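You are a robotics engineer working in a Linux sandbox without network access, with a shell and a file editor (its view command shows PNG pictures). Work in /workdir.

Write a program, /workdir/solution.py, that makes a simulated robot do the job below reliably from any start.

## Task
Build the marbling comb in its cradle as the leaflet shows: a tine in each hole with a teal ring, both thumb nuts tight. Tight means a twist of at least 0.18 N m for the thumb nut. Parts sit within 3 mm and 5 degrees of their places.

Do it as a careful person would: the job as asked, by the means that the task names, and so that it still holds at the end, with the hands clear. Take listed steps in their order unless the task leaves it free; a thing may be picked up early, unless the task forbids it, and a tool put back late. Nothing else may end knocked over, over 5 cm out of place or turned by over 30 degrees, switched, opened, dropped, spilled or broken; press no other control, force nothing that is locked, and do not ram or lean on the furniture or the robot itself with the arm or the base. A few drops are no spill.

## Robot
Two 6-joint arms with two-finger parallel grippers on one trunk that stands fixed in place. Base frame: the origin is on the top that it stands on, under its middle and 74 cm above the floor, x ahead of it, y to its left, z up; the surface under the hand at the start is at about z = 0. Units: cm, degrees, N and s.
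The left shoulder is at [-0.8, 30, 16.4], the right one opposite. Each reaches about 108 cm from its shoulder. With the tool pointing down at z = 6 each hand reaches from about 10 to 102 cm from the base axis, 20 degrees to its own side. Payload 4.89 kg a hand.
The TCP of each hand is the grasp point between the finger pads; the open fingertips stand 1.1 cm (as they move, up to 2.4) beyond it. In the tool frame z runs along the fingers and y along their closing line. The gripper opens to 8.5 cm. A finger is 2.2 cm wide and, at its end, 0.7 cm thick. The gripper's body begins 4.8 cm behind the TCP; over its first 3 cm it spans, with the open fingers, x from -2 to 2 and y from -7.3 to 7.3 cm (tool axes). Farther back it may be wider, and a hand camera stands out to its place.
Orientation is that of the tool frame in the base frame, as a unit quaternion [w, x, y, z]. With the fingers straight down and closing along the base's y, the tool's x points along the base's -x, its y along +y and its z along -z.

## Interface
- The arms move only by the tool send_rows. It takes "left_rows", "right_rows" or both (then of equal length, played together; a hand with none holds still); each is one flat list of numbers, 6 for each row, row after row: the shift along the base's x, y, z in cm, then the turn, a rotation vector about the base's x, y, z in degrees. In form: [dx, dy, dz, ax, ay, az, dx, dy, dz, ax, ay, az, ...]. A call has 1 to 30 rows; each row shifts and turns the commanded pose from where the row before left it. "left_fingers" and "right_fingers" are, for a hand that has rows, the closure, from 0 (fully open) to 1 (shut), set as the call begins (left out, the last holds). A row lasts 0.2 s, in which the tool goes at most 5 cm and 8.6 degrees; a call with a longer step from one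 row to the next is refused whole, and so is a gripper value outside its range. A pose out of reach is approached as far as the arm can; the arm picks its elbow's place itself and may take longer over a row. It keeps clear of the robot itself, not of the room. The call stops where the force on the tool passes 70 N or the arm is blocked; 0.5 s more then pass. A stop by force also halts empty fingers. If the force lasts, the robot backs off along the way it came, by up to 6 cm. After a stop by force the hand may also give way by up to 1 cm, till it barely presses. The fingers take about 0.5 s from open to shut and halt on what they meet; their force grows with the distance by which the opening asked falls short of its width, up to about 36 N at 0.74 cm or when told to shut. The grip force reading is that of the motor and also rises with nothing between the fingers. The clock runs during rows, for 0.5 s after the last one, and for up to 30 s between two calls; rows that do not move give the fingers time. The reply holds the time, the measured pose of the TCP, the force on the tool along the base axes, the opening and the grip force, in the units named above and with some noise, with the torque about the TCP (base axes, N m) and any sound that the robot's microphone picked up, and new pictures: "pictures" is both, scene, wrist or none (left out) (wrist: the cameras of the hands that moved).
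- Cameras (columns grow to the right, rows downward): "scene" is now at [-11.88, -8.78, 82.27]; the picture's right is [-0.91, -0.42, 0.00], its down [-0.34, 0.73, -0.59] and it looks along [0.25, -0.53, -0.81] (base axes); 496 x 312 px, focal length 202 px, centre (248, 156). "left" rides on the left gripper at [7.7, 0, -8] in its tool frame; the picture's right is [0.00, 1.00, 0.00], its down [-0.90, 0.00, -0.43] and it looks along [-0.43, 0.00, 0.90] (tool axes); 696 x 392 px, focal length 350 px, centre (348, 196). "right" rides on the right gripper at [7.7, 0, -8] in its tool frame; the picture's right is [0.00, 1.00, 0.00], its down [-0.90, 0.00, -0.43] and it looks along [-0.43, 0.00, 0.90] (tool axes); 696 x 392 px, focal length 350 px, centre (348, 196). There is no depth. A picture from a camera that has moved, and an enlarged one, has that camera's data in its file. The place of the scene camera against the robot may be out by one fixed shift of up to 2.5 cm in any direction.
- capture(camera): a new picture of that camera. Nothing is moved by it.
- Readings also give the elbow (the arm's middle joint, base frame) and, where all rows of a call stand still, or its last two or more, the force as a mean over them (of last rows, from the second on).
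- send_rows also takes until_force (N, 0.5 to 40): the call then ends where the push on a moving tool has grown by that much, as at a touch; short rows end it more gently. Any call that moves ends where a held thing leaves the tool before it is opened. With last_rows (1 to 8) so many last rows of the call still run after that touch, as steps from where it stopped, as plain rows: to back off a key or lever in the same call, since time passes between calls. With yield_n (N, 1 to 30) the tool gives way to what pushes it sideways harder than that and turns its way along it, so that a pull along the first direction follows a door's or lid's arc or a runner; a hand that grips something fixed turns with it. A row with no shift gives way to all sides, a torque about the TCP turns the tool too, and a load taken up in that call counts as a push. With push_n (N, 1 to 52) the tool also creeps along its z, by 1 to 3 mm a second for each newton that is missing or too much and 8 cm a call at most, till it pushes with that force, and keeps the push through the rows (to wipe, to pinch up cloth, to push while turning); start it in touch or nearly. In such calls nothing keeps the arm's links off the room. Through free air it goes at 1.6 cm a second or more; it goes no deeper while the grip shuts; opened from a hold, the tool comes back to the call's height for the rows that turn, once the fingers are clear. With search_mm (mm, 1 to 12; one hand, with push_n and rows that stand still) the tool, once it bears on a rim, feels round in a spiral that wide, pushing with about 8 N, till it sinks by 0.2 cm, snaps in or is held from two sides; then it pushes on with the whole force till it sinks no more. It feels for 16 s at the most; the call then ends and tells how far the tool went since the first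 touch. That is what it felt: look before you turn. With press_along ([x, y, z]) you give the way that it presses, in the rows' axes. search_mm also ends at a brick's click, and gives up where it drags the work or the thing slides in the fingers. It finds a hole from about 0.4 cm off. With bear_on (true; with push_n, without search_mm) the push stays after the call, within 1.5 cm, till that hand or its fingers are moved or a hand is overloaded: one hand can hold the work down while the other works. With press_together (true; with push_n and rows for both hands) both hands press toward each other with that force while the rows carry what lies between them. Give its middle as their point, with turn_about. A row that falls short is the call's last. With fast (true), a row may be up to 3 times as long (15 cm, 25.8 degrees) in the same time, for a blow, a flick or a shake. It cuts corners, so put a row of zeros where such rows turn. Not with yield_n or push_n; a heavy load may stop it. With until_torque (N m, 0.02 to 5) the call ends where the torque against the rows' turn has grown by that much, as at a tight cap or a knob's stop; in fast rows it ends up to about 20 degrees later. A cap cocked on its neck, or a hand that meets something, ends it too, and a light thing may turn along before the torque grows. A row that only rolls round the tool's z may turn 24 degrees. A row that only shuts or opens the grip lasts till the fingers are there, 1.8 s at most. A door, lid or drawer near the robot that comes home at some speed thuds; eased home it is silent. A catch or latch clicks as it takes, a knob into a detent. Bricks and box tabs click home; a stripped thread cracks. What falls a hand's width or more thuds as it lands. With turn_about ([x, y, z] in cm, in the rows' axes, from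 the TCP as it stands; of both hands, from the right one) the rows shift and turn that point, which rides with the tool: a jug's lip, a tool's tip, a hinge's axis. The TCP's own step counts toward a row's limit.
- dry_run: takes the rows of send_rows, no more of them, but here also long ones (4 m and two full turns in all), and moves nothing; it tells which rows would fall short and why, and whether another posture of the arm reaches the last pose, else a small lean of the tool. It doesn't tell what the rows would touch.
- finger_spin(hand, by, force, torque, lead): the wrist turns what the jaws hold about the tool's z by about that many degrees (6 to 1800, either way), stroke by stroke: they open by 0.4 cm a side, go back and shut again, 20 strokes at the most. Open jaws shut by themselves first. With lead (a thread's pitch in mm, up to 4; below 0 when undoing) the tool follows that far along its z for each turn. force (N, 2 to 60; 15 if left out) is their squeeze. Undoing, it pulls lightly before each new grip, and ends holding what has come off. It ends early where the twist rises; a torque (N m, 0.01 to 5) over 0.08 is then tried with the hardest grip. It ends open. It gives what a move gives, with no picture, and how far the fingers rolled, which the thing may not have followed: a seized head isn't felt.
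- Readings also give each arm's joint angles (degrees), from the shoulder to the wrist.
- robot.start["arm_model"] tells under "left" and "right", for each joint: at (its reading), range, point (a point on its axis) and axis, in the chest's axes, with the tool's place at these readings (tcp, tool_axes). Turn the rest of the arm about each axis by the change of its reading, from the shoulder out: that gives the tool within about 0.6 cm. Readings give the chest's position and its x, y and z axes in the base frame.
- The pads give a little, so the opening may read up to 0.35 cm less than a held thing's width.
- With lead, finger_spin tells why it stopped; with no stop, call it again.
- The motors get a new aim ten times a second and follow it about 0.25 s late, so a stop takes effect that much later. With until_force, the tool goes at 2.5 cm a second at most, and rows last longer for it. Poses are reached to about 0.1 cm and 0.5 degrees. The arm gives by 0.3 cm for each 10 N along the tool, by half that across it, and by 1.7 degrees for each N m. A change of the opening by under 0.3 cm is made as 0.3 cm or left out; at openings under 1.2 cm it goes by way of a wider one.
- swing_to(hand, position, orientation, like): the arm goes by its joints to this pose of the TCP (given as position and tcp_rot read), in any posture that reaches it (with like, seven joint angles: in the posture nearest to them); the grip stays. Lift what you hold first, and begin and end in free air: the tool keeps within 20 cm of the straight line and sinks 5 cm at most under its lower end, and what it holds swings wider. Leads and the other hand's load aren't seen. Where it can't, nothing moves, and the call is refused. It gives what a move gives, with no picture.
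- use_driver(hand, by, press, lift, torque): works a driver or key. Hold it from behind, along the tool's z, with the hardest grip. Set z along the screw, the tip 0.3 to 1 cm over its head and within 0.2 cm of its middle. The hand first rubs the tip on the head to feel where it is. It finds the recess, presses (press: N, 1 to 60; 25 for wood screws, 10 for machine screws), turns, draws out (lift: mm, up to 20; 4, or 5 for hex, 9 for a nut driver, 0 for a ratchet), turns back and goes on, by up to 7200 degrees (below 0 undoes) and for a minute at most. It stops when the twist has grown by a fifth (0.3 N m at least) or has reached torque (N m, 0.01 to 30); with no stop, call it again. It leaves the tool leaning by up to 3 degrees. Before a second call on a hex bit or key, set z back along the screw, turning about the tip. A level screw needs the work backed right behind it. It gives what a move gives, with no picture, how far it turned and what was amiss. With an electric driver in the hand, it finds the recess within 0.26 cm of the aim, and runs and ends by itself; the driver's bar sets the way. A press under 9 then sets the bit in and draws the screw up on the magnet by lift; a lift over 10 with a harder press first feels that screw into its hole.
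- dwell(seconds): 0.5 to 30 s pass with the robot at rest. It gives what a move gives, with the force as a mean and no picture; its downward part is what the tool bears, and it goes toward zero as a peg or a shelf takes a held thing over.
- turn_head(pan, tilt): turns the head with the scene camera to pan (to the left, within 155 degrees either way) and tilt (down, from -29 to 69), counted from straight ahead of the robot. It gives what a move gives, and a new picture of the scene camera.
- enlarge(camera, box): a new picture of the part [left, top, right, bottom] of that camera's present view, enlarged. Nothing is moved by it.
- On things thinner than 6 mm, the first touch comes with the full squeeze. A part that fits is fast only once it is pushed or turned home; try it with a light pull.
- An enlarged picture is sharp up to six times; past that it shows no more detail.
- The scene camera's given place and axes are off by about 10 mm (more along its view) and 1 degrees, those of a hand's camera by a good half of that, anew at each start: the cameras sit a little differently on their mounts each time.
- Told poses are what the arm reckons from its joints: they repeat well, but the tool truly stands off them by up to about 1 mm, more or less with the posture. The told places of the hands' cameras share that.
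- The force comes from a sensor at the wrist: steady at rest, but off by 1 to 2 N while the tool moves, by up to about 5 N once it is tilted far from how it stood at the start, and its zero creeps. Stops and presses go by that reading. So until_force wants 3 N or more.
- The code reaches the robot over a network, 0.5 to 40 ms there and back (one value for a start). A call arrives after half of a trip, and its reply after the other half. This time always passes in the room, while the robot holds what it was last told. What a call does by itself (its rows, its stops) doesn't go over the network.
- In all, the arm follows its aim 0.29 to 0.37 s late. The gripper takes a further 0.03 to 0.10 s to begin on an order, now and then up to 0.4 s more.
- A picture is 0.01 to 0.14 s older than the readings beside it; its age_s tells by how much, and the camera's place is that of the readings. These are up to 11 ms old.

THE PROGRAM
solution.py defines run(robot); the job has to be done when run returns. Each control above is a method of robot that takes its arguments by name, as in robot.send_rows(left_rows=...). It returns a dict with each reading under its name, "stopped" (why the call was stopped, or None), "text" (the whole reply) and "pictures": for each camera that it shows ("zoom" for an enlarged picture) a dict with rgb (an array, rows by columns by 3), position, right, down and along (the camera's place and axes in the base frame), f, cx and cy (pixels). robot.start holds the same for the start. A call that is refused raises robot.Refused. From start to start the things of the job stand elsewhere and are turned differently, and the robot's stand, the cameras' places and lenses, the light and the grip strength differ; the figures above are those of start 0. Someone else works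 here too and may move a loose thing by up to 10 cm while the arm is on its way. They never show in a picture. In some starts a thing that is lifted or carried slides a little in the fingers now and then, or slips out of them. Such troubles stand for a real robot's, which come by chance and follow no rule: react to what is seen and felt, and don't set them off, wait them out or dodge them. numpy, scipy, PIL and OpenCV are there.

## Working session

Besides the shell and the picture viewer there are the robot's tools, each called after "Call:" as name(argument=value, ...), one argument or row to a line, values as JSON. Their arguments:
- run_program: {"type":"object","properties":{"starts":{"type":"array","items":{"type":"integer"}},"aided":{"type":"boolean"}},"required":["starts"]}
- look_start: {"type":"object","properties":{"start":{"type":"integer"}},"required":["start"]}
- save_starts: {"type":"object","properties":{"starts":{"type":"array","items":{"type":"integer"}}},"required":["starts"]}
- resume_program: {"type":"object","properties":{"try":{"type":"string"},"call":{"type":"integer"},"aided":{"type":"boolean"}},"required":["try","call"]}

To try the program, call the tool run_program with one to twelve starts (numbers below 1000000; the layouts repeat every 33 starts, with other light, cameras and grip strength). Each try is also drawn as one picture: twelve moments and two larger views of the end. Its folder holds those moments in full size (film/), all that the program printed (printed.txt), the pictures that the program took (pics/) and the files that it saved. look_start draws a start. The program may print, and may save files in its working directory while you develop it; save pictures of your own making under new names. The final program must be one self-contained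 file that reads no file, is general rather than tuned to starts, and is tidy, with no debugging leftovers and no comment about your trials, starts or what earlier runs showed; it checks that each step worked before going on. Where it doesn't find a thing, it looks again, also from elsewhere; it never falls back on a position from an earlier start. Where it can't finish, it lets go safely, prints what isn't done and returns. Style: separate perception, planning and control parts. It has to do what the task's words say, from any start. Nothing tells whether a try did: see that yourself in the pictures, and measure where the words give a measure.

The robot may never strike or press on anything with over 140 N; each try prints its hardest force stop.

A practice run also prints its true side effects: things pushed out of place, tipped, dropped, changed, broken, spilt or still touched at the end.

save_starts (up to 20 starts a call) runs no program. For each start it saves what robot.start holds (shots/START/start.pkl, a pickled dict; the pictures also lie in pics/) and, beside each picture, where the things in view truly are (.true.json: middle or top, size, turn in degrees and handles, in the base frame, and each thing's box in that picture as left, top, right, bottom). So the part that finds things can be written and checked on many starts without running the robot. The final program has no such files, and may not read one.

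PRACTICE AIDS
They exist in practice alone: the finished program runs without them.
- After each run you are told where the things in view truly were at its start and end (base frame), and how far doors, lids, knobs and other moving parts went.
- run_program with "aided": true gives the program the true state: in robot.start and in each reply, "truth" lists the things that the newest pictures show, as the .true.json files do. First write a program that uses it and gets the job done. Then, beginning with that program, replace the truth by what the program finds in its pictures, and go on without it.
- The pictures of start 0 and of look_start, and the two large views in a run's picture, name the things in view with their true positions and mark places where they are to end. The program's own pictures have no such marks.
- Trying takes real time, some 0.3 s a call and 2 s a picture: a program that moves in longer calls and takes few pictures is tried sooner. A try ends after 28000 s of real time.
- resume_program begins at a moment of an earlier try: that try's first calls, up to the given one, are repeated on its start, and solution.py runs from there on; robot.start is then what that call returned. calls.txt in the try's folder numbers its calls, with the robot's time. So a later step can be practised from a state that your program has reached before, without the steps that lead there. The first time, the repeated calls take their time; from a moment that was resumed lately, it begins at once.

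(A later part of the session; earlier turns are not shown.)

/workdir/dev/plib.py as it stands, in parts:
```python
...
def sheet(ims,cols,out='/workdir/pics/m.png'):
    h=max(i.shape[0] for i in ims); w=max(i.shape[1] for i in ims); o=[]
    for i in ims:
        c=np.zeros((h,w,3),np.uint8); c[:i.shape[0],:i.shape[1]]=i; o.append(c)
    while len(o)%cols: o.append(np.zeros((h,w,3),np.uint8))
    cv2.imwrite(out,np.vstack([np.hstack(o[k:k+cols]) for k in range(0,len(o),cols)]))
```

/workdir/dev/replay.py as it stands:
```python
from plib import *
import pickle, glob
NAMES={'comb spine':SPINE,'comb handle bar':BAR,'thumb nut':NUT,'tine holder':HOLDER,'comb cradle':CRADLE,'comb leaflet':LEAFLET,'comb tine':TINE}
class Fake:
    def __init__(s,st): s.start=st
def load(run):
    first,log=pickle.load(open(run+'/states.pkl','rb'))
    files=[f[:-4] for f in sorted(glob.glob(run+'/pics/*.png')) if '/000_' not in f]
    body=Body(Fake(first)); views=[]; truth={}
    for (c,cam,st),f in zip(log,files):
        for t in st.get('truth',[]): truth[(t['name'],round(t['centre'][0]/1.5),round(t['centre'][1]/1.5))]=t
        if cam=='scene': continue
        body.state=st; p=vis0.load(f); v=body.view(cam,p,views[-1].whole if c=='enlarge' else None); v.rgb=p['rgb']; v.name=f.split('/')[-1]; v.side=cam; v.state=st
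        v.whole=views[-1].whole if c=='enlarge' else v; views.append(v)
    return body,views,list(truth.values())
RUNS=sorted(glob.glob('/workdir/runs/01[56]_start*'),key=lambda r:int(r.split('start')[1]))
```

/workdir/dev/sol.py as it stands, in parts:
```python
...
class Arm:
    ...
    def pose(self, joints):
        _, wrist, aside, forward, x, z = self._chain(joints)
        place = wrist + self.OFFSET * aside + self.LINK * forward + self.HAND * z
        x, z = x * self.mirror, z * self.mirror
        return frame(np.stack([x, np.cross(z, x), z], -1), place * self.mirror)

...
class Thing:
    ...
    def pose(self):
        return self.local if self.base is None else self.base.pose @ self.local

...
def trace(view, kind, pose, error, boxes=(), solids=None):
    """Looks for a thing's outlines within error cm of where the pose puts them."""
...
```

```bash
cd /workdir/runs; for s in 2 0 5 9; do echo "=== $s"; grep "##" 029_start$s/trace.txt | grep -v "mount" | cut -c1-150 | awk '/confirm|  base|tine\?/{next}1' | head -60; done
```

```text
=== 2
## 91 carry handle bar right 3.4 [ 17.2 -59.4   0. ] [ 32. -38.   0.]
##    held 0.94 0.33 [-0.07 -0.05  0.01  0.18 -0.18  0.13]
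##    held 0.78 0.35 [ 0.06  0.14  0.   -0.15  0.03  0.01]
##    held 0.68 0.35 [ 0.82  0.02 -0.47 -0.25 -2.68  0.  ]
##    held 0.61 0.34 [-0.17  0.03 -0.1   0.01 -1.72 -0.83]
##    held 0.79 0.34 [-0.68 -0.05  0.57  0.21  4.26  0.66]
##    lowered 0.0 0.0 -0.01 [-0.3 -1.2  3.7]
##    lies 0.93 0.73 [ 0.   -0.07  0.   -0.    0.    0.01]
## 147 carry tine right 6.5 [ 32.6 -78.9   0.4] [ 38.  -37.3   0.1]
##    held 0.91 0.91 [ 0.03 -0.05 -0.01  0.93  1.28 -0.9 ]
##    held 0.88 0.91 [-0.16  0.15 -0.01 -0.99  1.42  1.05]
##    held 0.89 0.91 [-0.03 -0.01  0.02 -0.05 -0.19  0.05]
##    lowered 0.0 0.0 -0.05 [0.3 1.3 2.4]
##    lies 0.48 0.95 [ 0.27  0.11 -1.    6.34  0.55  1.77]
##    lies 0.46 1.0 [ 0.24  0.01 -0.85 -6.09 -0.53 -1.7 ]
## Trying again, as the tine was not found again.
## 209 carry tine right 7.3 [ 31.5 -75.1   0.4] [ 34.  -10.7   0.1]
##    held 0.91 0.92 [-0.09 -0.01  0.05 -0.62 -0.17  0.6 ]
##    held 0.9 0.92 [ 0.2   0.01 -0.13 -0.03  2.57 -0.03]
##    held 0.91 0.92 [-0.03  0.03  0.03 -0.03  0.3   0.03]
##    lowered 0.0 0.0 -0.03 [ 0.4 -0.8 -0.6]
##    lies 0.67 0.96 [-0.01 -0.08  0.27  0.65 -0.07  0.01]
##    lies 0.73 1.0 [ 0.02  0.04 -1.47  3.65 -0.41  0.05]
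## A step failed, as no hand can carry the tine.
## 247 carry tine right 6.4 [ 30.3 -71.4   0.4] [38.  -8.7  0.1]
##    held 0.95 0.89 [-0.07  0.    0.02 -0.95 -1.17  0.92]
##    held 0.89 0.91 [ 0.24  0.   -0.14  0.13  2.81 -0.21]
##    held 0.85 0.91 [ 0.11 -0.   -0.05 -0.05  1.67  0.01]
##    lowered 0.0 0.0 0.03 [ 0.4 -1.2  1.6]
##    lies 0.61 0.96 [ 0.04 -0.22  0.16 -1.52  0.3   0.85]
##    lies 0.68 1.0 [ 0.06 -0.05  0.13  0.09 -0.02 -0.05]
## Trying again, as the tine was not found again.
## A step failed, as no hand can carry the tine.
## A step failed, as no hand can carry the tine.
## Not done: fetch the far parts, seat the spine, set the tines, lay the handle bar, start the nuts, tighten the nuts.
## END 317.7 cpu 77
=== 0
## A step failed, as not all parts were found.
## 182 carry handle bar right 4.1 [ 21.5 -65.7   0. ] [ 30. -48.   0.]
##    held 0.96 0.34 [-0.03 -0.01 -0.01 -0.01  0.08  0.14]
##    held 0.85 0.34 [-0.    0.2  -0.03 -0.24 -0.1  -0.04]
##    held 0.85 0.34 [ 0.02 -0.    0.02 -0.02  0.15  0.07]
##    lowered 0.0 0.0 0.03 [-0.5 -0.3  5.2]
##    lies 1.0 0.78 [-0.   -0.07  0.   -0.    0.   -0.08]
## 219 carry thumb nut right 4.0 [ 14.4 -73.1   0. ] [ 38. -40.   0.]
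##    held 1.0 0.77 [-0.03  0.19  0.   -0.01 -1.58  0.01]
##    held 1.0 0.79 [ 0.   -0.03 -0.   -0.2   0.14  0.04]
##    held 1.0 0.78 [-0.01  0.   -0.   -0.1  -0.21  0.02]
##    lowered 0.0 0.0 -0.02 [-0.5 -0.9  0.2]
##    lies 0.97 0.94 [ 0.04 -0.02  0.    0.    0.   -0.  ]
## 252 carry tine right 6.1 [ 34.6 -84.2   0.4] [ 23.4 -17.4   0.1]
##    held 0.93 0.81 [-0.05  0.05 -0.17  1.32  0.   -0.89]
##    held 0.99 0.86 [ 0.06 -0.   -0.01  0.08  0.48 -0.03]
##    held 0.87 0.87 [ 0.09 -0.05 -0.03  0.    0.4   0.02]
##    lowered 0.0 0.0 0.06 [-1.7 -3.   1.7]
##    lies 0.49 0.95 [ 0.25 -0.11 -0.24 -2.58 -5.91  0.08]
##    lies 0.78 1.0 [-0.07  0.03 -0.11  1.37  3.14 -0.04]
## A step failed, as no hand can carry the tine.
## A step failed, as no hand can carry the tine.
## A step failed, as no hand can carry the tine.
## Not done: fetch the far parts, seat the spine, set the tines, lay the handle bar, start the nuts, tighten the nuts.
## END 291.3 cpu 71
=== 5
## 109 carry tine right 6.7 [ 32.3 -76.8   0.4] [ 28.  -35.3   0.1]
##    held 0.99 0.87 [-0.07  0.03  0.03 -1.   -0.36  0.68]
##    held 0.98 0.85 [-0.11 -0.06 -0.09 -0.02  0.17  0.01]
##    held 0.96 0.86 [ 0.05 -0.   -0.02 -0.08  0.11  0.05]
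##    lowered 0.0 0.0 -0.01 [-0.9 -0.5  0.8]
##    lies 0.67 0.95 [ 0.07 -0.46 -0.53 -5.27  0.78 -1.33]
##    lies 0.8 1.0 [-0.05 -0.05  0.19 -4.99  0.74 -1.26]
## A step failed, as no hand can carry the tine.
## A step failed, as no hand can carry the tine.
## A step failed, as no hand can carry the tine.
## Not done: fetch the far parts, seat the spine, set the tines, lay the handle bar, start the nuts, tighten the nuts.
## END 154.7 cpu 45
=== 9
## 110 carry thumb nut right 3.4 [ 21.8 -75.    0. ] [ 32. -30.   0.]
##    held 0.96 0.85 [-0.03  0.24  0.01 -0.63 -1.14  0.13]
##    held 0.98 0.84 [ 0.04  0.02 -0.01 -0.2  -0.1   0.04]
##    held 0.99 0.85 [-0.03 -0.01  0.01 -0.03 -0.21  0.01]
##    lowered 0.0 0.0 0.01 [0.9 0.1 0.7]
##    lies 0.94 1.0 [ 0.04  0.07  0.   -0.    0.   -0.  ]
## 143 carry tine right 6.1 [ 14.8 -81.    0.4] [ 29.4 -17.4   0.1]
##    held 0.9 0.86 [ 0.03 -0.03 -0.03  0.84 -0.33 -0.57]
##    held 0.88 0.98 [-0.52 -0.14  0.72  0.71  8.3  -0.33]
##    held 0.93 0.91 [ 0.04 -0.02 -0.02 -0.24  0.29  0.23]
##    lowered 0.0 0.0 -0.02 [0.5 1.6 0.5]
##    lies 0.8 0.95 [ 0.04  0.06 -0.23 -3.54 -1.65 -1.09]
## 179 carry tine right 6.1 [ 13.8 -77.2   0.4] [ 36.  -43.3   0.1]
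##    held 0.96 0.86 [-0.06 -0.02  0.02  0.77 -0.06 -0.53]
##    held 0.93 0.87 [-0.18 -0.2   0.3   0.07 -0.35 -0.04]
##    held 0.95 0.87 [ 0.11  0.02 -0.07  0.02  0.55 -0.  ]
##    lowered 0.0 0.0 0.04 [ 1.3 -1.8  0.3]
##    lies 0.69 0.92 [ 0.15  0.88  0.25 10.69 -0.93 -2.99]
##    lies 0.58 1.0 [ 0.15 -0.01  0.56  0.61 -0.05 -0.17]
## 238 carry tine right 6.3 [ 12.5 -73.4   0.4] [ 28.6 -26.6   0.1]
##    held 0.9 0.86 [ 0.07  0.01 -0.06  1.37 -0.53 -0.91]
##    held 0.89 0.88 [ 0.17 -0.09 -0.08  0.01  0.16 -0.  ]
##    held 0.87 0.89 [ 0.01 -0.01  0.   -0.13 -0.08  0.08]
##    lowered 0.0 0.0 0.09 [ 0.6 -2.3  1.2]
##    lies 0.85 0.95 [ 0.12 -0.3  -0.64  0.07  0.03 -0.  ]
## A step failed, as no hand can carry the tine.
## A step failed, as no hand can carry the tine.
## A step failed, as no hand can carry the tine.
## Not done: fetch the far parts, seat the spine, set the tines, lay the handle bar, start the nuts, tighten the nuts.
## END 279.0 cpu 52
```

```bash
cd /workdir/runs; for s in 23 4; do echo "=== $s"; grep "##" 029_start$s/trace.txt | grep -v "mount" | cut -c1-260 | awk '/confirm|  base|tine\?|held|stroke/{next}1' | uniq -c | head -70; done
```

```text
=== 23
      1 ## 102 carry spine right 0.4 [32.1 29.7  0. ] [13.6 20.2  4.8]
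      1 ##    lowered 0.0 0.0 -0.04 [0.3 0.1 3.6]
      1 ##    seated 1.0 0.75 [ 0.05  0.02 -0.02 -0.17 -0.13  0.02] [ 0.05  0.02 -0.02  0.05  0.01 -0.01]
      1 ## 139 carry tine right 0.7 [10.4 -7.3  0.4] [ 9.  14.3  1.4]
      1 ##    lowered 0.0 0.0 -0.01 [-0.3  0.4 -0.1]
      1 ## 175 carry tine right 0.6 [ 6.7 -8.8  0.4] [ 9.8 17.6  1.4]
      1 ##    lowered 0.0 0.0 5.15 [ 0.2 -2.1 -0.1]
      1 ##    lowered 0.16 0.0 5.14 [ 0.4 -2.1 -0.4]
      1 ##    lowered -0.16 0.0 5.14 [ 0.3 -2.2 -0.7]
      1 ##    lowered 0.0 0.16 5.16 [ 0.3 -2.1 -0.5]
      1 ##    lowered 0.0 -0.16 5.17 [ 0.6 -2.3 -0.2]
      1 ##    lowered 0.32 0.0 5.12 [ 0.8 -1.7 -0.4]
      1 ##    lowered -0.32 0.0 4.98 [ 0.4 -0.5  0.6]
      1 ##    lowered 0.16 0.16 4.68 [ 0.  -0.2  0.8]
      1 ##    lowered -0.16 -0.16 4.68 [-0.1  0.   0.6]
      1 ##    lowered 0.16 -0.16 4.71 [-0.4 -0.4  0.7]
      1 ##    lowered -0.16 0.16 4.61 [-0.3 -1.1  0.5]
      1 ##    lowered 0.48 0.0 3.7 [-0.3 -0.2  1.4]
      1 ##    lowered -0.48 0.0 4.65 [0.  0.4 0.6]
      1 ## Trying again, as the tine does not go into its place.
      1 ##    lowered 0.0 0.0 0.04 [ 0.  -0.2  0.7]
      1 ## 367 carry tine right 0.5 [ 6.7 -8.8  0.4] [ 9.8 17.6  1.4]
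      1 ##    lowered 0.0 0.0 0.08 [-0.4 -0.4  0.4]
      1 ## 405 carry tine right 0.7 [  3.1 -10.2   0.4] [13.2 18.5  1.4]
      1 ##    lowered 0.0 0.0 -0.05 [ 0.3 -0.1  0.3]
      1 ## 443 carry tine right 0.9 [35.3 41.   0.4] [18.3 26.1  1.4]
      1 ##    lowered 0.0 0.0 0.04 [ 0.3 -0.7  0.2]
      1 ## 481 carry tine right 0.8 [37.4 44.4  0.4] [14.1 21.9  1.4]
      1 ##    lowered 0.0 0.0 0.03 [ 0.  -1.1  0.3]
      1 ## 532 carry tine left 1.2 [39.5 47.7  0.4] [17.5 22.7  1.4]
      1 ##    lowered 0.0 0.0 0.03 [0.2 0.5 0.5]
      1 ## 567 carry handle bar left 0.2 [20.4  9.9  0. ] [13.6 20.2  7.2]
      1 ##    lowered 0.0 0.0 0.01 [0.7 0.6 2.9]
      1 ##    seated 0.98 0.8 [-0.01  0.01 -0.12  0.33  0.06 -0.48] [-0.06  0.07 -0.15  0.05 -0.05 -0.08]
      1 ## 601 carry thumb nut left 0.8 [-5.7 12.1  0. ] [ 6.3 12.8  9. ]
      1 ##    lowered 0.0 0.0 0.08 [-0.3 -0.1  0.7]
      1 ##    seated 0.75 0.97 [-0.05 -0.02 -0.15 -0.03  0.   -0.  ] [-0.05 -0.02 -0.15]
      1 ##    no way False left hand would fall short: row 12, 13, 14, 15 (row 12: joint 6 at its end (1 is at the shoulder); short by 0.1 cm and 7.0 degrees; another posture of the arm reaches the last pose)
      1 ##    no way False left hand would fall short: row 12, 13, 14, 15 (row 12: joint 6 at its end (1 is at the shoulder); short by 0.1 cm and 9.0 degrees; another posture of the arm reaches the last pose)
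      1 ##    no way False left hand would fall short: row 27, 28, 29, 30 (row 27: joint 6 at its end (1 is at the shoulder); short by 0.1 cm and 13.0 degrees; another posture of the arm reaches the last pose)
      1 ## 629 screw left 195.0 1.9
      1 ##    nut 0.98 [ 0.05  0.02  0.06 -0.05 -0.11 -0.  ]
      1 ## 844 carry thumb nut left 0.9 [55.7 34.8  0. ] [21.  27.6  9. ]
      1 ##    lowered 0.0 0.0 -0.07 [0.7 2.5 0.1]
      1 ##    seated 0.72 0.97 [ 0.04 -0.01 -0.15  0.05 -0.    0.  ] [ 0.04 -0.01 -0.15]
      1 ##    no way False right hand would fall short: row 26, 27, 28, 29 (row 26: joint 6 at its end (1 is at the shoulder); short by 0.0 cm and 23.0 degrees; another posture of the arm reaches the last pose)
      1 ##    no way False right hand would fall short: row 26, 27, 28, 29 (row 26: joint 6 at its end (1 is at the shoulder); short by 0.2 cm and 18.0 degrees; another posture of the arm reaches the last pose)
      1 ##    no way False right hand would fall short: row 21, 22, 23, 24, 25, 26 (row 21: joint 6 at its end (1 is at the shoulder); short by 0.0 cm and 10.0 degrees; another posture of the arm reaches the last pose)
      1 ##    no way False right hand would fall short: row 22, 23, 24, 25, 26 (row 22: joint 6 at its end (1 is at the shoulder); short by 0.3 cm and 28.0 degrees; another posture of the arm reaches the last pose)
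      1 ##    no way False right hand would fall short: row 26, 27, 28, 29 (row 26: joint 6 at its end (1 is at the shoulder); short by 0.0 cm and 14.0 degrees; another posture of the arm reaches the last pose)
      1 ##    no way False right hand would fall short: row 25, 26, 27, 28 (row 25: joint 6 at its end (1 is at the shoulder); short by 0.1 cm and 23.0 degrees; another posture of the arm reaches the last pose)
      1 ##    no way False right hand would fall short: row 21, 22, 23, 24, 25, 26 (row 21: joint 6 at its end (1 is at the shoulder); short by 0.1 cm and 12.0 degrees; another posture of the arm reaches the last pose)
      1 ##    no way False right hand would fall short: row 21, 22, 23, 24, 25, 26 (row 21: joint 6 at its end (1 is at the shoulder); short by 0.2 cm and 4.0 degrees; another posture of the arm reaches the last pose)
      1 ##    no way False right hand would fall short: row 26, 27, 28, 29 (row 26: joint 6 at its end (1 is at the shoulder); short by 0.2 cm and 9.0 degrees; another posture of the arm reaches the last pose)
      1 ##    no way False right hand would fall short: row 25, 26, 27, 28 (row 25: joint 6 at its end (1 is at the shoulder); short by 0.2 cm and 17.0 degrees; another posture of the arm reaches the last pose)
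      1 ##    no way False right hand would fall short: row 21, 22, 23, 24, 25, 26 (row 21: joint 6 at its end (1 is at the shoulder); short by 0.0 cm and 15.0 degrees; another posture of the arm reaches the last pose)
      1 ##    no way False right hand would fall short: row 21, 22, 23, 24, 25, 26 (row 21: joint 6 at its end (1 is at the shoulder); short by 0.2 cm and 7.0 degrees; another posture of the arm reaches the last pose)
      1 ## A step failed, as no hand can turn the nut.
      1 ##    no way False right hand would fall short: row 26, 27, 28, 29 (row 26: joint 6 at its end (1 is at the shoulder); short by 0.0 cm and 23.0 degrees; another posture of the arm reaches the last pose)
      1 ##    no way False right hand would fall short: row 26, 27, 28, 29 (row 26: joint 6 at its end (1 is at the shoulder); short by 0.2 cm and 18.0 degrees; another posture of the arm reaches the last pose)
      1 ##    no way False right hand would fall short: row 21, 22, 23, 24, 25, 26 (row 21: joint 6 at its end (1 is at the shoulder); short by 0.0 cm and 10.0 degrees; another posture of the arm reaches the last pose)
      1 ##    no way False right hand would fall short: row 22, 23, 24, 25, 26 (row 22: joint 6 at its end (1 is at the shoulder); short by 0.3 cm and 28.0 degrees; another posture of the arm reaches the last pose)
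      1 ##    no way False right hand would fall short: row 26, 27, 28, 29 (row 26: joint 6 at its end (1 is at the shoulder); short by 0.0 cm and 14.0 degrees; another posture of the arm reaches the last pose)
      1 ##    no way False right hand would fall short: row 25, 26, 27, 28 (row 25: joint 6 at its end (1 is at the shoulder); short by 0.1 cm and 23.0 degrees; another posture of the arm reaches the last pose)
      1 ##    no way False right hand would fall short: row 21, 22, 23, 24, 25, 26 (row 21: joint 6 at its end (1 is at the shoulder); short by 0.1 cm and 12.0 degrees; another posture of the arm reaches the last pose)
      1 ##    no way False right hand would fall short: row 21, 22, 23, 24, 25, 26 (row 21: joint 6 at its end (1 is at the shoulder); short by 0.2 cm and 4.0 degrees; another posture of the arm reaches the last pose)
      1 ##    no way False right hand would fall short: row 26, 27, 28, 29 (row 26: joint 6 at its end (1 is at the shoulder); short by 0.2 cm and 9.0 degrees; another posture of the arm reaches the last pose)
      1 ##    no way False right hand would fall short: row 25, 26, 27, 28 (row 25: joint 6 at its end (1 is at the shoulder); short by 0.2 cm and 17.0 degrees; another posture of the arm reaches the last pose)
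      1 ##    no way False right hand would fall short: row 21, 22, 23, 24, 25, 26 (row 21: joint 6 at its end (1 is at the shoulder); short by 0.0 cm and 15.0 degrees; another posture of the arm reaches the last pose)
      1 ##    no way False right hand would fall short: row 21, 22, 23, 24, 25, 26 (row 21: joint 6 at its end (1 is at the shoulder); short by 0.2 cm and 7.0 degrees; another posture of the arm reaches the last pose)
=== 4
      1 ## 83 carry spine left 0.8 [ 27.1 -16.1   0. ] [ 20.5 -36.1   4.8]
      1 ##    lowered 0.0 0.0 0.09 [2.6 1.5 2. ]
      1 ##    seated 1.0 0.79 [-0.04 -0.03  0.03  0.17 -0.22  0.01] [-0.04 -0.03  0.06 -0.04 -0.03  0.  ]
      1 ## 119 carry tine left 0.7 [21.7 -6.3  0.4] [ 19.6 -34.6   1.4]
      1 ##    lowered 0.0 0.0 -0.02 [ 0.2 -0.5  0.5]
      1 ## 154 carry tine left 0.9 [21.4 -2.3  0.4] [ 21.4 -43.6   1.4]
      1 ##    lowered 0.0 0.0 -0.01 [0.5 0.3 0.7]
      1 ## 187 carry tine left 1.0 [21.1  1.7  0.4] [ 19.6 -40.6   1.4]
      1 ##    lowered 0.0 0.0 0.0 [0.8 0.  0.2]
      1 ## 234 carry tine right 1.4 [ 23.9 -70.2   0.4] [ 19.6 -28.6   1.4]
      1 ##    lowered 0.0 0.0 0.07 [ 0.  -0.4  0.5]
      1 ## 269 carry tine right 1.0 [ 22.2 -66.7   0.4] [ 21.4 -31.6   1.4]
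      1 ##    lowered 0.0 0.0 0.05 [-0.2 -0.7  0.6]
      1 ## 302 carry tine right 1.4 [ 20.5 -63.1   0.4] [ 21.4 -37.6   1.4]
      1 ##    lowered 0.0 0.0 0.64 [ 0.4 -0.7  1. ]
      1 ## 342 carry handle bar right 2.2 [ 53.  -68.6   0. ] [ 20.5 -36.1   7.2]
      1 ##    lowered 0.0 0.0 2.4 [-2.  -0.2  0.9]
      1 ##    lowered 0.16 0.0 -0.02 [-2.1 -1.8  2. ]
      1 ##    seated 0.53 0.74 [-0.   -0.22 -0.11 -0.56  0.53  0.16] [-0.03 -0.22 -0.2   0.03 -0.22 -0.02]
      1 ##    seated 0.68 0.79 [ 0.02  0.02  0.05  0.38 -4.34  0.06] [ 0.01  0.02  0.11  0.03  0.02 -0.01]
      1 ## 396 carry thumb nut right 2.0 [ 31. -54.   0.] [ 20.5 -46.5   9. ]
      1 ##    lowered 0.0 0.0 0.49 [ 0.1 -1.6  1.1]
      1 ##    lowered 0.16 0.0 -0.08 [ 0.1 -1.6  4.3]
      1 ##    seated 1.0 1.0 [ 0.08  0.01  0.07  0.08  0.04 -0.  ] [0.08 0.01 0.07]
      1 ##    no way False left hand would fall short: row 19, 20, 21, 22, 23, 24, 25, 26, 27, 28, 29, 30 (row 19: the arm would meet the other arm; short by 1.3 cm and 0.0 degrees; another posture of the arm reaches the last pose)
      1 ##    no way False right hand would fall short: row 16, 17, 18, 19, 20, 21, 22, 23, 24, 25, 26, 27, 28, 29, 30 (row 16: the arm would meet the robot's body; short by 1.2 cm and 4.0 degrees; no clear posture reaches the last pose from here; it does with the too
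      1 ##    no way False left hand would fall short: row 19, 20, 21, 22, 23, 24, 25, 26, 27, 28, 29, 30 (row 19: the arm would meet the other arm; short by 0.8 cm and 0.0 degrees; no clear posture reaches the last pose from here; it does with the tool turned by [-4.
      1 ##    no way False left hand would fall short: row 20, 21, 22, 23, 24, 25, 26, 27, 28, 29, 30 (row 20: the arm would meet the other arm; short by 8.2 cm and 0.0 degrees; no clear posture reaches the last pose from here; it does with the tool turned by [-4.0, 1
      1 ##    no way False left hand would fall short: row 19, 20, 21, 22, 23, 24, 25, 26, 27, 28, 29, 30 (row 19: the arm would meet the other arm; short by 1.0 cm and 0.0 degrees; no clear posture reaches the last pose from here; it does with the tool turned by [-5.
      1 ##    no way False left hand would fall short: row 19, 20, 21, 22, 23, 24, 25, 26, 27, 28, 29, 30 (row 19: the arm would meet the other arm; short by 1.0 cm and 0.0 degrees; no clear posture reaches the last pose from here; it does with the tool turned by [-3.
      1 ##    no way False left hand would fall short: row 20, 21, 22, 23, 24, 25, 26, 27, 28, 29, 30 (row 20: the arm would meet the other arm; short by 9.0 cm and 0.0 degrees; no clear posture reaches the last pose from here; it does with the tool turned by [-4.0, 1
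      1 ##    no way False left hand would fall short: row 20, 21, 22, 23, 24, 25, 26, 27, 30 (row 20: the arm would meet the other arm; short by 6.9 cm and 0.0 degrees; another posture of the arm reaches the last pose)
      1 ##    no way False left hand would fall short: row 20, 21, 22, 23, 24, 25, 26, 27, 28 (row 20: the arm would meet the other arm; short by 6.9 cm and 0.0 degrees; another posture of the arm reaches the last pose)
      1 ##    no way False left hand would fall short: row 20, 21, 22, 23, 24, 25, 26, 27, 30 (row 20: the arm would meet the other arm; short by 5.1 cm and 0.0 degrees; no clear posture reaches the last pose from here; it does with the tool turned by [-13.0, 7.0, -4.
      1 ##    no way False left hand would fall short: row 20, 21, 22, 23, 24, 25, 26, 27, 28, 29 (row 20: the arm would meet the other arm; short by 8.2 cm and 0.0 degrees; another posture of the arm reaches the last pose)
      1 ##    no way False left hand would fall short: row 19, 20, 21, 22, 23, 24, 25, 26, 27, 28, 29, 30 (row 19: the arm would meet the other arm; short by 1.2 cm and 1.0 degrees; no clear posture reaches the last pose from here; it does with the tool turned by [-5.
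      1 ## A step failed, as no hand can turn the nut.
      1 ## 447 carry thumb nut left 0.7 [31.5 -1.7  0. ] [ 20.5 -25.7   9. ]
      1 ##    lowered 0.0 0.0 -0.03 [0.  1.  3.1]
      1 ##    seated 0.73 1.0 [ 0.09  0.    0.    0.01 -0.11 -0.  ] [0.09 0.   0.  ]
      1 ##    no way False left hand would fall short: row 22, 23, 24, 25, 26 (row 22: joint 6 at its end (1 is at the shoulder); short by 0.1 cm and 27.0 degrees; another posture of the arm reaches the last pose)
      1 ##    no way False left hand would fall short: row 21, 22, 23, 24, 25, 26 (row 21: joint 6 at its end (1 is at the shoulder); short by 0.1 cm and 3.0 degrees; another posture of the arm reaches the last pose)
      1 ## 477 screw left 210.0 1.9
      1 ##    nut 1.0 [-0.14  0.04  0.19 -0.02 -0.12 -0.  ]
      1 ##    no way False left hand would fall short: row 16, 17, 18, 19, 20 (row 16: joint 6 at its end (1 is at the shoulder); short by 0.0 cm and 27.0 degrees; another posture of the arm reaches the last pose)
      1 ##    no way False left hand would fall short: row 15, 16, 17, 18, 19, 20 (row 15: joint 6 at its end (1 is at the shoulder); short by 0.1 cm and 3.0 degrees; another posture of the arm reaches the last pose)
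      1 ## 683 screw left 210.0 1.9
      1 ##    nut 0.96 [-0.14  0.07  0.2  -0.03 -0.12  0.  ]
      1 ##    idle [ 0.01  0.01 -0.01 -0.01  0.01 -0.02 -0.02 -0.02 -0.01]
      1 ##    steps [ 0.    0.03  0.03  0.03  0.02  0.01  0.03  0.03  0.02 -0.02 -0.   -0.    0.02  0.02 -0.03  0.05] [ 0.2 -1.5  0.1] -inf
      1 ##    steps [ 0.    0.01 -0.01  0.02  0.01  0.01  0.07  0.03  0.01  0.05  0.05  0.   -0.02  0.03  0.02  0.01] [ 0.2 -0.2 -0.2] -inf
      1 ##    steps [ 0.    0.01 -0.02  0.02  0.05  0.02  0.02  0.03 -0.03  0.02 -0.05 -0.02  0.02  0.    0.02  0.01] [-0.5  0.5  0.4] -inf
      1 ##    steps [ 0.    0.01 -0.01 -0.01  0.    0.01 -0.01 -0.01  0.01  0.02  0.   -0.01  0.04 -0.05  0.04  0.04] [1.3 1.9 1. ] -inf
      1 ##    steps [ 0.    0.01  0.   -0.02  0.06  0.01  0.02  0.03  0.03  0.02 -0.02  0.03  0.01  0.02  0.03  0.01] [-0.6 -0.5  0.6] -inf
      1 ##    steps [ 0.    0.03  0.03 -0.    0.01 -0.01 -0.05  0.01 -0.    0.03  0.05  0.04  0.07  0.02  0.04  0.05] [ 1.5 -3.   0.1] -inf
      1 ##    steps [0.   0.03 0.03 0.03 0.06 0.04 0.05 0.07 0.05 0.06 0.06 0.06 0.07 0.05 0.09 0.08] [ 0.6 -0.8  0.5] -inf
      1 ##    steps [ 0.    0.04  0.02  0.02  0.01  0.06  0.01  0.06  0.06 -0.02  0.07  0.04  0.04  0.07  0.03  0.06] [ 0.8  0.  -0.2] -inf
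      1 ##    steps [ 0.   -0.    0.03  0.05  0.01  0.04  0.02  0.53] [ 2.5 -0.7  0.9] 0.54
      1 ##    no way False left hand would fall short: row 5, 6, 7, 8, 9, 10, 11, 12, 13, 14, 15, 16, 17 (row 5: the arm would meet the other arm; short by 1.5 cm and 2.0 degrees; another posture of the arm reaches the last pose)
      1 ##    no way False right hand would fall short: row 16, 17, 18, 19, 20, 21, 22, 23, 24, 25, 26, 27, 28, 29, 30 (row 16: the arm would meet the robot's body; short by 1.2 cm and 4.0 degrees; no clear posture reaches the last pose from here; it does with the too
      1 ##    no way False left hand would fall short: row 19, 20, 21, 22, 23, 24, 25, 26, 27, 28, 29, 30 (row 19: the arm would meet the other arm; short by 0.8 cm and 0.0 degrees; no clear posture reaches the last pose from here; it does with the tool turned by [-4.
      1 ##    no way False left hand would fall short: row 20, 21, 22, 23, 24, 25, 26, 27, 28, 29, 30 (row 20: the arm would meet the other arm; short by 8.2 cm and 0.0 degrees; no clear posture reaches the last pose from here; it does with the tool turned by [-4.0, 1
      1 ##    no way False left hand would fall short: row 19, 20, 21, 22, 23, 24, 25, 26, 27, 28, 29, 30 (row 19: the arm would meet the other arm; short by 1.0 cm and 0.0 degrees; no clear posture reaches the last pose from here; it does with the tool turned by [-5.
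      1 ##    no way False left hand would fall short: row 19, 20, 21, 22, 23, 24, 25, 26, 27, 28, 29, 30 (row 19: the arm would meet the other arm; short by 1.0 cm and 0.0 degrees; no clear posture reaches the last pose from here; it does with the tool turned by [-3.
      1 ##    no way False left hand would fall short: row 20, 21, 22, 23, 24, 25, 26, 27, 28, 29, 30 (row 20: the arm would meet the other arm; short by 9.0 cm and 0.0 degrees; no clear posture reaches the last pose from here; it does with the tool turned by [-4.0, 1
      1 ##    no way False left hand would fall short: row 20, 21, 22, 23, 24, 25, 26, 27, 30 (row 20: the arm would meet the other arm; short by 6.9 cm and 0.0 degrees; no clear posture reaches the last pose from here; it does with the tool turned by [-4.0, 13.0, -6.
      1 ##    no way False left hand would fall short: row 20, 21, 22, 23, 24, 25, 26, 27, 28 (row 20: the arm would meet the other arm; short by 6.9 cm and 0.0 degrees; another posture of the arm reaches the last pose)
      1 ##    no way False left hand would fall short: row 20, 21, 22, 23, 24, 25, 26, 27, 30 (row 20: the arm would meet the other arm; short by 5.1 cm and 0.0 degrees; no clear posture reaches the last pose from here; it does with the tool turned by [-13.0, 7.0, -4.
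      1 ##    no way False left hand would fall short: row 20, 21, 22, 23, 24, 25, 26, 27, 28, 29 (row 20: the arm would meet the other arm; short by 8.2 cm and 0.0 degrees; another posture of the arm reaches the last pose)
      1 ##    no way False left hand would fall short: row 19, 20, 21, 22, 23, 24, 25, 26, 27, 28, 29, 30 (row 19: the arm would meet the other arm; short by 1.2 cm and 1.0 degrees; no clear posture reaches the last pose from here; it does with the tool turned by [-5.
```

```bash
cd /workdir/runs; grep -n "175 carry" 029_start23/trace.txt; awk '/175 carry/{f=1} f{print; n++} n>60{exit}' 029_start23/trace.txt | cut -c1-230; sed -n 1,60p 029_start0/trace.txt | grep send_rows | cut -c1-130
```

```text
127:## 175 carry tine right 0.6 [ 6.7 -8.8  0.4] [ 9.8 17.6  1.4]
## 175 carry tine right 0.6 [ 6.7 -8.8  0.4] [ 9.8 17.6  1.4]
98 175.0 capture
##    confirm tine holder 0.81 0.96 [-0.06 -0.01 -0.    0.    0.    0.3 ]
##    base 1.0 0.96 [ 0.   -0.02 -0.2  -0.03 -0.03  0.01]
##    tine? 0.87 0.99 0.54
99 176.9 send_rows r n5 d[-0.11 -0.07 -4.2 -0.21 -0.21 0.19]  p[6.67 -8.88 12.32] F[-0.6 0.4 -0.4] T[-0.06 -0.07 -0.01] o2.43 g0.1 
100 176.9 capture
##    confirm tine holder 0.89 0.91 [ 0.05 -0.01 -0.    0.    0.   -0.03]
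##    base 0.96 0.91 [ 0.   -0.02 -0.16 -0.    0.02  0.03]
##    tine? 0.91 0.99 0.46
101 179.7 send_rows r n6 d[0.04 0.02 -4.93 -0.14 -0.27 0.04] {'until_force': 7} p[6.71 -8.88 7.38] F[-0.4 0.5 0.1] T[-0.09 -0.06 -0.01] o2.43 g0.0 
102 180.6 send_rows r n1 d[-0.0 0.02 0.01 0.25 0.35 0.04]  p[6.71 -8.87 7.39] F[0.0 0.7 0.2] T[-0.11 0.01 0.0] o2.43 g0.1 
103 181.4 send_rows r n1 d[-0.0 0.01 -0.0 -0.18 -0.16 -0.33]  p[6.7 -8.88 7.38] F[-0.3 0.3 0.0] T[-0.06 -0.04 -0.01] o2.43 g0.0 
104 182.3 send_rows r n1 d[0.01 0.02 0.01 0.4 -0.09 0.18]  p[6.69 -8.88 7.38] F[-0.3 0.7 -0.4] T[-0.11 -0.05 -0.01] o2.43 g0.1 
105 183.3 send_rows r n1 d[0.0 0.0 0.0 0.0 0.0 0.0] {'right_fingers': 1.0} p[6.69 -8.88 7.39] F[-0.1 0.6 -0.1] T[-0.12 -0.01 -0.02] o1.17 g41.7 
106 185.6 send_rows r n8 d[0.0 0.0 7.1 0.0 0.0 0.0]  p[6.68 -8.83 14.53] F[-0.4 0.6 -0.7] T[-0.09 -0.04 -0.02] o1.17 g41.3 
107 185.6 capture
108 185.6 enlarge
##    held 0.94 0.76 [ 0.05  0.01 -0.01 -1.05 -0.53 -0.01]
109 185.6 dry_run
110 191.1 send_rows r n23 d[3.11 26.67 1.26 -0.37 -1.5 -157.73]  p[9.8 17.85 15.8] F[-0.4 0.3 0.3] T[-0.04 -0.06 -0.02] o1.17 g41.4 
111 191.1 capture
112 191.1 enlarge
##    held 0.8 0.71 [ -1.5    0.2   -1.26   0.13 -25.21   0.43]
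##    base 0.91 0.56 [-0.06  0.04 -0.06  0.11 -0.1  -0.01]
113 196.1 send_rows r n8 d[0.68 0.86 -2.23 -21.55 12.5 -0.32]  p[10.51 18.76 13.62] F[0.1 -1.9 -0.3] T[0.21 -0.03 -0.13] o1.17 g41.7 
114 196.9 send_rows r n1 d[-0.03 -0.05 -0.05 -0.13 0.48 0.03]  p[10.47 18.64 13.51] F[0.2 -2.1 -0.5] T[0.23 0.0 -0.14] o1.17 g41.5 
115 197.8 send_rows r n1 d[0.01 0.07 0.06 -0.11 -0.05 -0.03]  p[10.42 18.74 13.6] F[0.3 -2.1 -0.9] T[0.21 0.02 -0.15] o1.17 g41.9 
116 197.8 capture
117 197.8 enlarge
##    held 0.79 0.76 [ 0.19  0.05 -0.32 -0.38  0.12 -0.19]
##    base 0.98 0.46 [-0.02  0.01 -0.02 -0.05  0.02  0.03]
118 203.6 send_rows r n1 d[0.06 -0.0 -0.42 -0.27 -0.46 0.0]  p[10.53 18.75 13.16] F[0.1 -2.0 -0.5] T[0.21 -0.05 -0.14] o1.17 g41.9 
119 204.4 send_rows r n1 d[-0.05 -0.01 0.02 0.26 -0.15 0.09]  p[10.51 18.75 13.18] F[0.4 -2.1 -0.7] T[0.21 0.03 -0.16] o1.17 g41.5 
120 205.3 send_rows r n1 d[-0.03 -0.01 0.0 0.25 0.1 0.04]  p[10.41 18.76 13.2] F[0.5 -2.5 -0.7] T[0.28 0.04 -0.17] o1.17 g41.8 
121 205.3 capture
122 205.3 enlarge
##    held 0.79 0.78 [ 0.04 -0.01 -0.04 -0.16 -0.1  -0.08]
##    base 0.99 0.46 [ 0.01 -0.03  0.01 -0.05  0.03 -0.02]
123 211.2 send_rows r n1 d[0.08 -0.01 -0.06 -0.56 -0.15 0.07]  p[10.51 18.74 13.16] F[0.3 -2.4 -0.8] T[0.26 0.01 -0.16] o1.17 g41.2 
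124 212.7 send_rows r n29 d[-0.02 0.01 -5.87 0.07 -0.08 0.04] {'until_force': 4.0} p[10.52 18.77 12.44] F[0.2 -2.1 -0.1] T[0.24 -0.01 -0.15] o1.17 g41.5 TOUCH
##    lowered 0.0 0.0 5.15 [ 0.2 -2.1 -0.1]
125 213.9 send_rows r n3 d[0.0 0.0 1.5 0.0 0.0 0.0]  p[10.52 18.68 14.0] F[0.3 -1.7 -0.8] T[0.16 0.03 -0.15] o1.17 g41.7 
126 214.9 send_rows r n2 d[0.05 0.21 -0.86 0.02 0.02 0.02]  p[10.59 18.91 13.08] F[0.0 -1.9 -0.3] T[0.21 -0.04 -0.14] o1.17 g41.5 
127 215.8 send_rows r n1 d[-0.02 -0.02 0.06 0.07 -0.08 0.04]  p[10.63 18.91 13.14] F[0.6 -1.5 -0.9] T[0.13 0.04 -0.14] o1.17 g41.8 
128 216.6 send_rows r n1 d[-0.06 -0.02 -0.0 -0.03 -0.04 -0.32]  p[10.47 18.88 13.15] F[0.6 -2.0 -0.8] T[0.21 0.05 -0.16] o1.17 g41.3 
129 216.6 capture
130 216.6 enlarge
##    held 0.79 0.78 [-0.    0.02 -0.07 -0.15 -0.17 -0.07]
##    base 0.99 0.46 [-0.01  0.01  0.02 -0.03  0.02  0.04]
131 222.6 send_rows r n1 d[0.08 0.0 -0.06 -0.25 -0.03 0.06]  p[10.59 18.9 13.13] F[0.5 -2.4 -0.6] T[0.26 0.04 -0.18] o1.17 g41.4 
132 223.4 send_rows r n1 d[-0.04 -0.02 -0.04 -0.21 -0.14 -0.03]  p[10.48 18.88 13.02] F[0.7 -1.8 -0.4] T[0.19 0.07 -0.16] o1.17 g41.5 
133 224.2 send_rows r n1 d[0.07 0.0 0.07 0.23 0.54 0.05]  p[10.6 18.91 13.14] F[0.3 -1.9 -0.5] T[0.19 0.03 -0.14] o1.17 g42.1 
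134 225.7 send_rows r n28 d[-0.05 -0.03 -5.9 0.18 -0.04 0.12] {'until_force': 4.0} p[10.56 18.87 12.38] F[0.4 -2.1 -0.4] T[0.25 0.02 -0.16] o1.17 g41.7 TOUCH
##    lowered 0.16 0.0 5.14 [ 0.4 -2.1 -0.4]
135 227.0 send_rows r n3 d[0.0 0.0 1.5 0.0 0.0 0.0]  p[10.53 18.83 13.9] F[0.5 -2.0 -0.6] T[0.21 0.03 -0.17] o1.17 g41.8 
136 228.0 send_rows r n2 d[-0.14 -0.22 -0.81 -0.27 -0.04 -0.04]  p[10.38 18.61 13.07] F[0.3 -1.9 -0.6] T[0.2 0.01 -0.14] o1.17 g41.2 
137 228.9 send_rows r n1 d[0.01 -0.0 0.02 -0.27 -0.04 -0.04]  p[10.37 18.61 13.05] F[0.6 -2.0 -0.8] T[0.22 0.06 -0.16] o1.17 g41.3 
138 229.7 send_rows r n1 d[0.02 -0.0 0.04 0.16 -0.05 0.02]  p[10.37 18.6 13.16] F[0.1 -2.1 -0.4] T[0.24 -0.02 -0.13] o1.17 g42.0 
139 229.7 capture
140 229.7 enlarge
4 9.4 send_rows r n26 d[-3.46 25.7 9.26 -11.18 -3.77 179.62]  p[32.91 -23.98 38.58] F[0.8 -0.4 0.3] T[0.05 0.12 0.0] o8.53 g0.1 
7 14.7 send_rows r n8 d[0.74 5.79 -4.63 4.9 17.98 -29.58]  p[33.62 -18.19 33.97] F[0.8 -1.0 0.8] T[0.12 0.08 0.0] o8.53 g0.1 
10 21.3 send_rows r n19 d[-9.44 -46.29 -1.47 -39.29 1.23 -116.81]  p[24.24 -64.47 32.54] F[0.6 -1.3 -0.3] T[0.16 0.13 -0.07] o8.53
13 26.6 send_rows l n12 d[-37.08 -7.99 6.32 6.87 24.53 -29.78]  p[18.95 -9.76 39.49] F[0.1 -0.5 -0.5] T[0.1 0.04 -0.03] o8.53 g0.2
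16 31.2 send_rows r n9 d[7.37 24.46 1.42 9.8 -36.71 -26.34]  p[31.54 -40.07 33.87] F[0.6 0.1 -0.2] T[-0.02 0.09 -0.02] o8.53 g0.1 
19 35.1 send_rows r n7 d[4.08 -3.47 0.08 0.21 -0.02 29.77]  p[35.65 -43.51 33.99] F[0.5 0.0 0.3] T[-0.01 0.11 0.0] o8.53 g0.0 
22 42.4 send_rows r n22 d[-1.46 -14.84 -0.04 -8.49 8.16 -149.55]  p[34.24 -58.36 33.98] F[0.4 0.1 0.7] T[0.01 0.07 0.0] o8.53 g0.1
25 46.7 send_rows l n8 d[1.31 19.7 -0.04 -0.29 0.1 0.13]  p[20.26 9.97 39.41] F[-0.7 -0.8 -0.4] T[0.14 -0.07 -0.06] o8.53 g0.1 
28 50.4 send_rows l n7 d[0.12 -3.27 0.04 0.37 -0.1 -29.98]  p[20.42 6.75 39.39] F[-1.4 0.3 -0.7] T[0.04 -0.16 -0.01] o8.53 g0.1 
31 58.4 send_rows r n27 d[-58.61 18.35 -0.03 1.62 -2.38 120.16]  p[-24.35 -40.05 33.98] F[0.7 0.7 0.3] T[-0.1 0.14 -0.05] o8.53 g0
34 64.7 send_rows l n19 d[-10.89 -10.21 -5.44 -6.98 -52.18 111.34]  p[9.5 -3.5 33.97] F[0.1 0.2 -0.2] T[0.0 0.01 0.03] o8.53 g0.1 
37 73.1 send_rows l n30 d[18.63 16.76 4.55 10.15 15.48 -231.56]  p[28.15 13.3 38.48] F[-0.2 -0.6 -0.1] T[0.09 -0.04 0.02] o8.53 g0
38 74.4 send_rows l n3 d[0.31 0.59 0.07 0.76 -0.28 -7.08]  p[28.43 13.87 38.58] F[-0.1 -0.4 -0.3] T[0.06 -0.02 0.03] o8.53 g0.1 
41 78.6 send_rows l n8 d[-15.54 -13.87 0.01 -0.13 0.18 0.22]  p[12.88 0.04 38.57] F[0.0 0.0 0.8] T[0.01 0.02 0.02] o8.53 g0.0 
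44 87.3 send_rows l n30 d[2.42 5.38 0.02 -13.3 21.04 231.9]  p[15.35 5.44 38.63] F[0.3 -1.0 0.4] T[0.13 0.02 -0.03] o8.53 g0.1 
45 88.5 send_rows l n3 d[0.04 0.13 0.0 0.16 1.06 7.07]  p[15.37 5.55 38.64] F[0.0 -0.5 0.0] T[0.04 -0.01 -0.03] o8.53 g0.1 
48 93.0 send_rows l n11 d[-4.67 7.75 -0.05 0.23 0.2 -60.15]  p[10.69 13.3 38.57] F[0.4 -0.5 0.0] T[0.06 0.06 -0.03] o8.53 g0.1 
51 99.3 send_rows l n18 d[13.25 -7.95 0.02 -2.19 -3.73 119.81]  p[23.96 5.3 38.57] F[-0.2 0.1 0.4] T[-0.03 -0.02 0.0] o8.53 g0.1 
56 108.0 send_rows l n22 d[-5.58 -30.34 -4.62 17.42 -19.45 -147.94]  p[18.32 -25.03 33.96] F[0.2 0.3 0.5] T[-0.04 0.05 0.0] o8.53 
59 113.0 send_rows l n8 d[0.79 5.03 4.63 4.64 17.6 29.67]  p[19.13 -20.0 38.62] F[-0.1 -0.2 -0.3] T[0.02 -0.02 -0.02] o8.53 g0.1 
```

```bash
cd /workdir/dev; cat > show.py <<'E'
import sys,glob,cv2
from plib import *
run=sys.argv[1]; cols=int(sys.argv[2]); sc=float(sys.argv[3]); ims=[]
for a in sys.argv[4:]:
    lo,hi=(map(int,a.split('-')) if '-' in a else (int(a),int(a)))
    for f in sorted(glob.glob(f'/workdir/runs/{run}/pics/*.png'),key=lambda f:int(f.split('/')[-1].split('_')[0])):
        n=int(f.split('/')[-1].split('_')[0])
        if lo<=n<=hi:
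            im=cv2.resize(cv2.imread(f),(int(696*sc),int(392*sc)),interpolation=cv2.INTER_AREA); cv2.putText(im,f.split('/')[-1][:-4],(3,14),0,.5,(0,0,255)); ims.append(im)
sheet(ims,cols)
E
python3 show.py 029_start23 3 0.75 107-122; ls ../runs/029_start23/pics | grep png | sed -n 20,50p | tr '\n' ' '
```

```text
080_right.png 086_right.png 088_right.png 096_right.png 097_zoom.png 101_right.png 102_zoom.png 106_right.png 107_zoom.png 115_right.png 120_right.png 122_right.png 130_right.png 131_zoom.png 134_right.png 135_zoom.png 140_right.png 141_zoom.png 145_right.png 146_zoom.png 154_right.png 155_zoom.png 165_right.png 166_zoom.png 174_right.png 175_zoom.png 180_right.png 181_zoom.png 187_right.png 188_zoom.png 198_right.png 
```

View /workdir/pics/m.png

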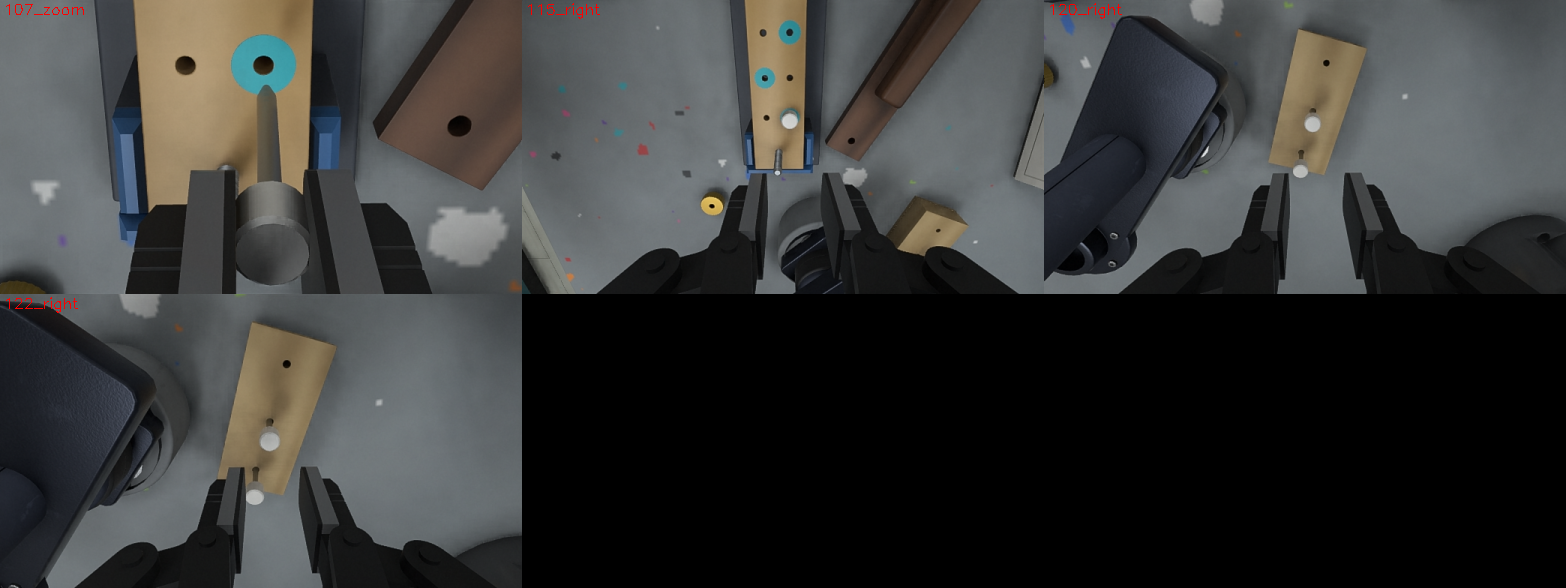

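```bash
cd /workdir/dev; python3 - <<'E'
s=open('replay.py').read()
s=s.replace("files=[f[:-4] for f in sorted(glob.glob(run+'/pics/*.png')) if '/000_' not in f]","files=[f[:-4] for f in sorted(glob.glob(run+'/pics/*.png'),key=lambda f:int(f.split('/')[-1].split('_')[0])) if '/000_' not in f]\n    calls=[int(l.split()[0]) for l in open(run+'/trace.txt') if l.split()[2:3] in (['capture'],['enlarge']) and l[0]!='#'] if os.path.exists(run+'/trace.txt') else list(range(999))")
s=s.replace("def load(run):","def load(run,lo=0,hi=10**6):")
s=s.replace("for (c,cam,st),f in zip(log,files):","for (c,cam,st),f,n in zip(log,files,calls):\n        if not lo<=n<=hi or (c=='enlarge' and not views): continue")
s=s.replace("v.state=st\n","v.state=st; v.n=n; v.tool=body.pose(cam)\n")
s+='''
def mounts_of(run,body):
    for l in open(run+'/trace.txt'):
        if l.startswith('##    mount'):
            body.mounts[l.split()[2]][:]=np.array(l[l.index('[')+1:l.index(']')].split(),float)
'''
open('replay.py','w').write(s)
E
cat > show.py <<'E'
from replay import *
run='/workdir/runs/'+sys.argv[1]; cols=int(sys.argv[2]); sc=float(sys.argv[3]); ims=[]
for a in sys.argv[4:]:
    lo,hi=(map(int,a.split('-')) if '-' in a else (int(a),int(a)))
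    for v in load(run,lo-1,hi)[1]:
        if v.n>=lo:
            im=cv2.resize(v.rgb[...,::-1],(int(696*sc),int(392*sc)),interpolation=cv2.INTER_AREA).copy(); cv2.putText(im,f'{v.n} {v.name}',(3,14),0,.5,(0,0,255)); ims.append(im)
sheet(ims,cols)
E
python3 show.py 029_start23 3 0.75 107-122
```

```text
(no output)
```

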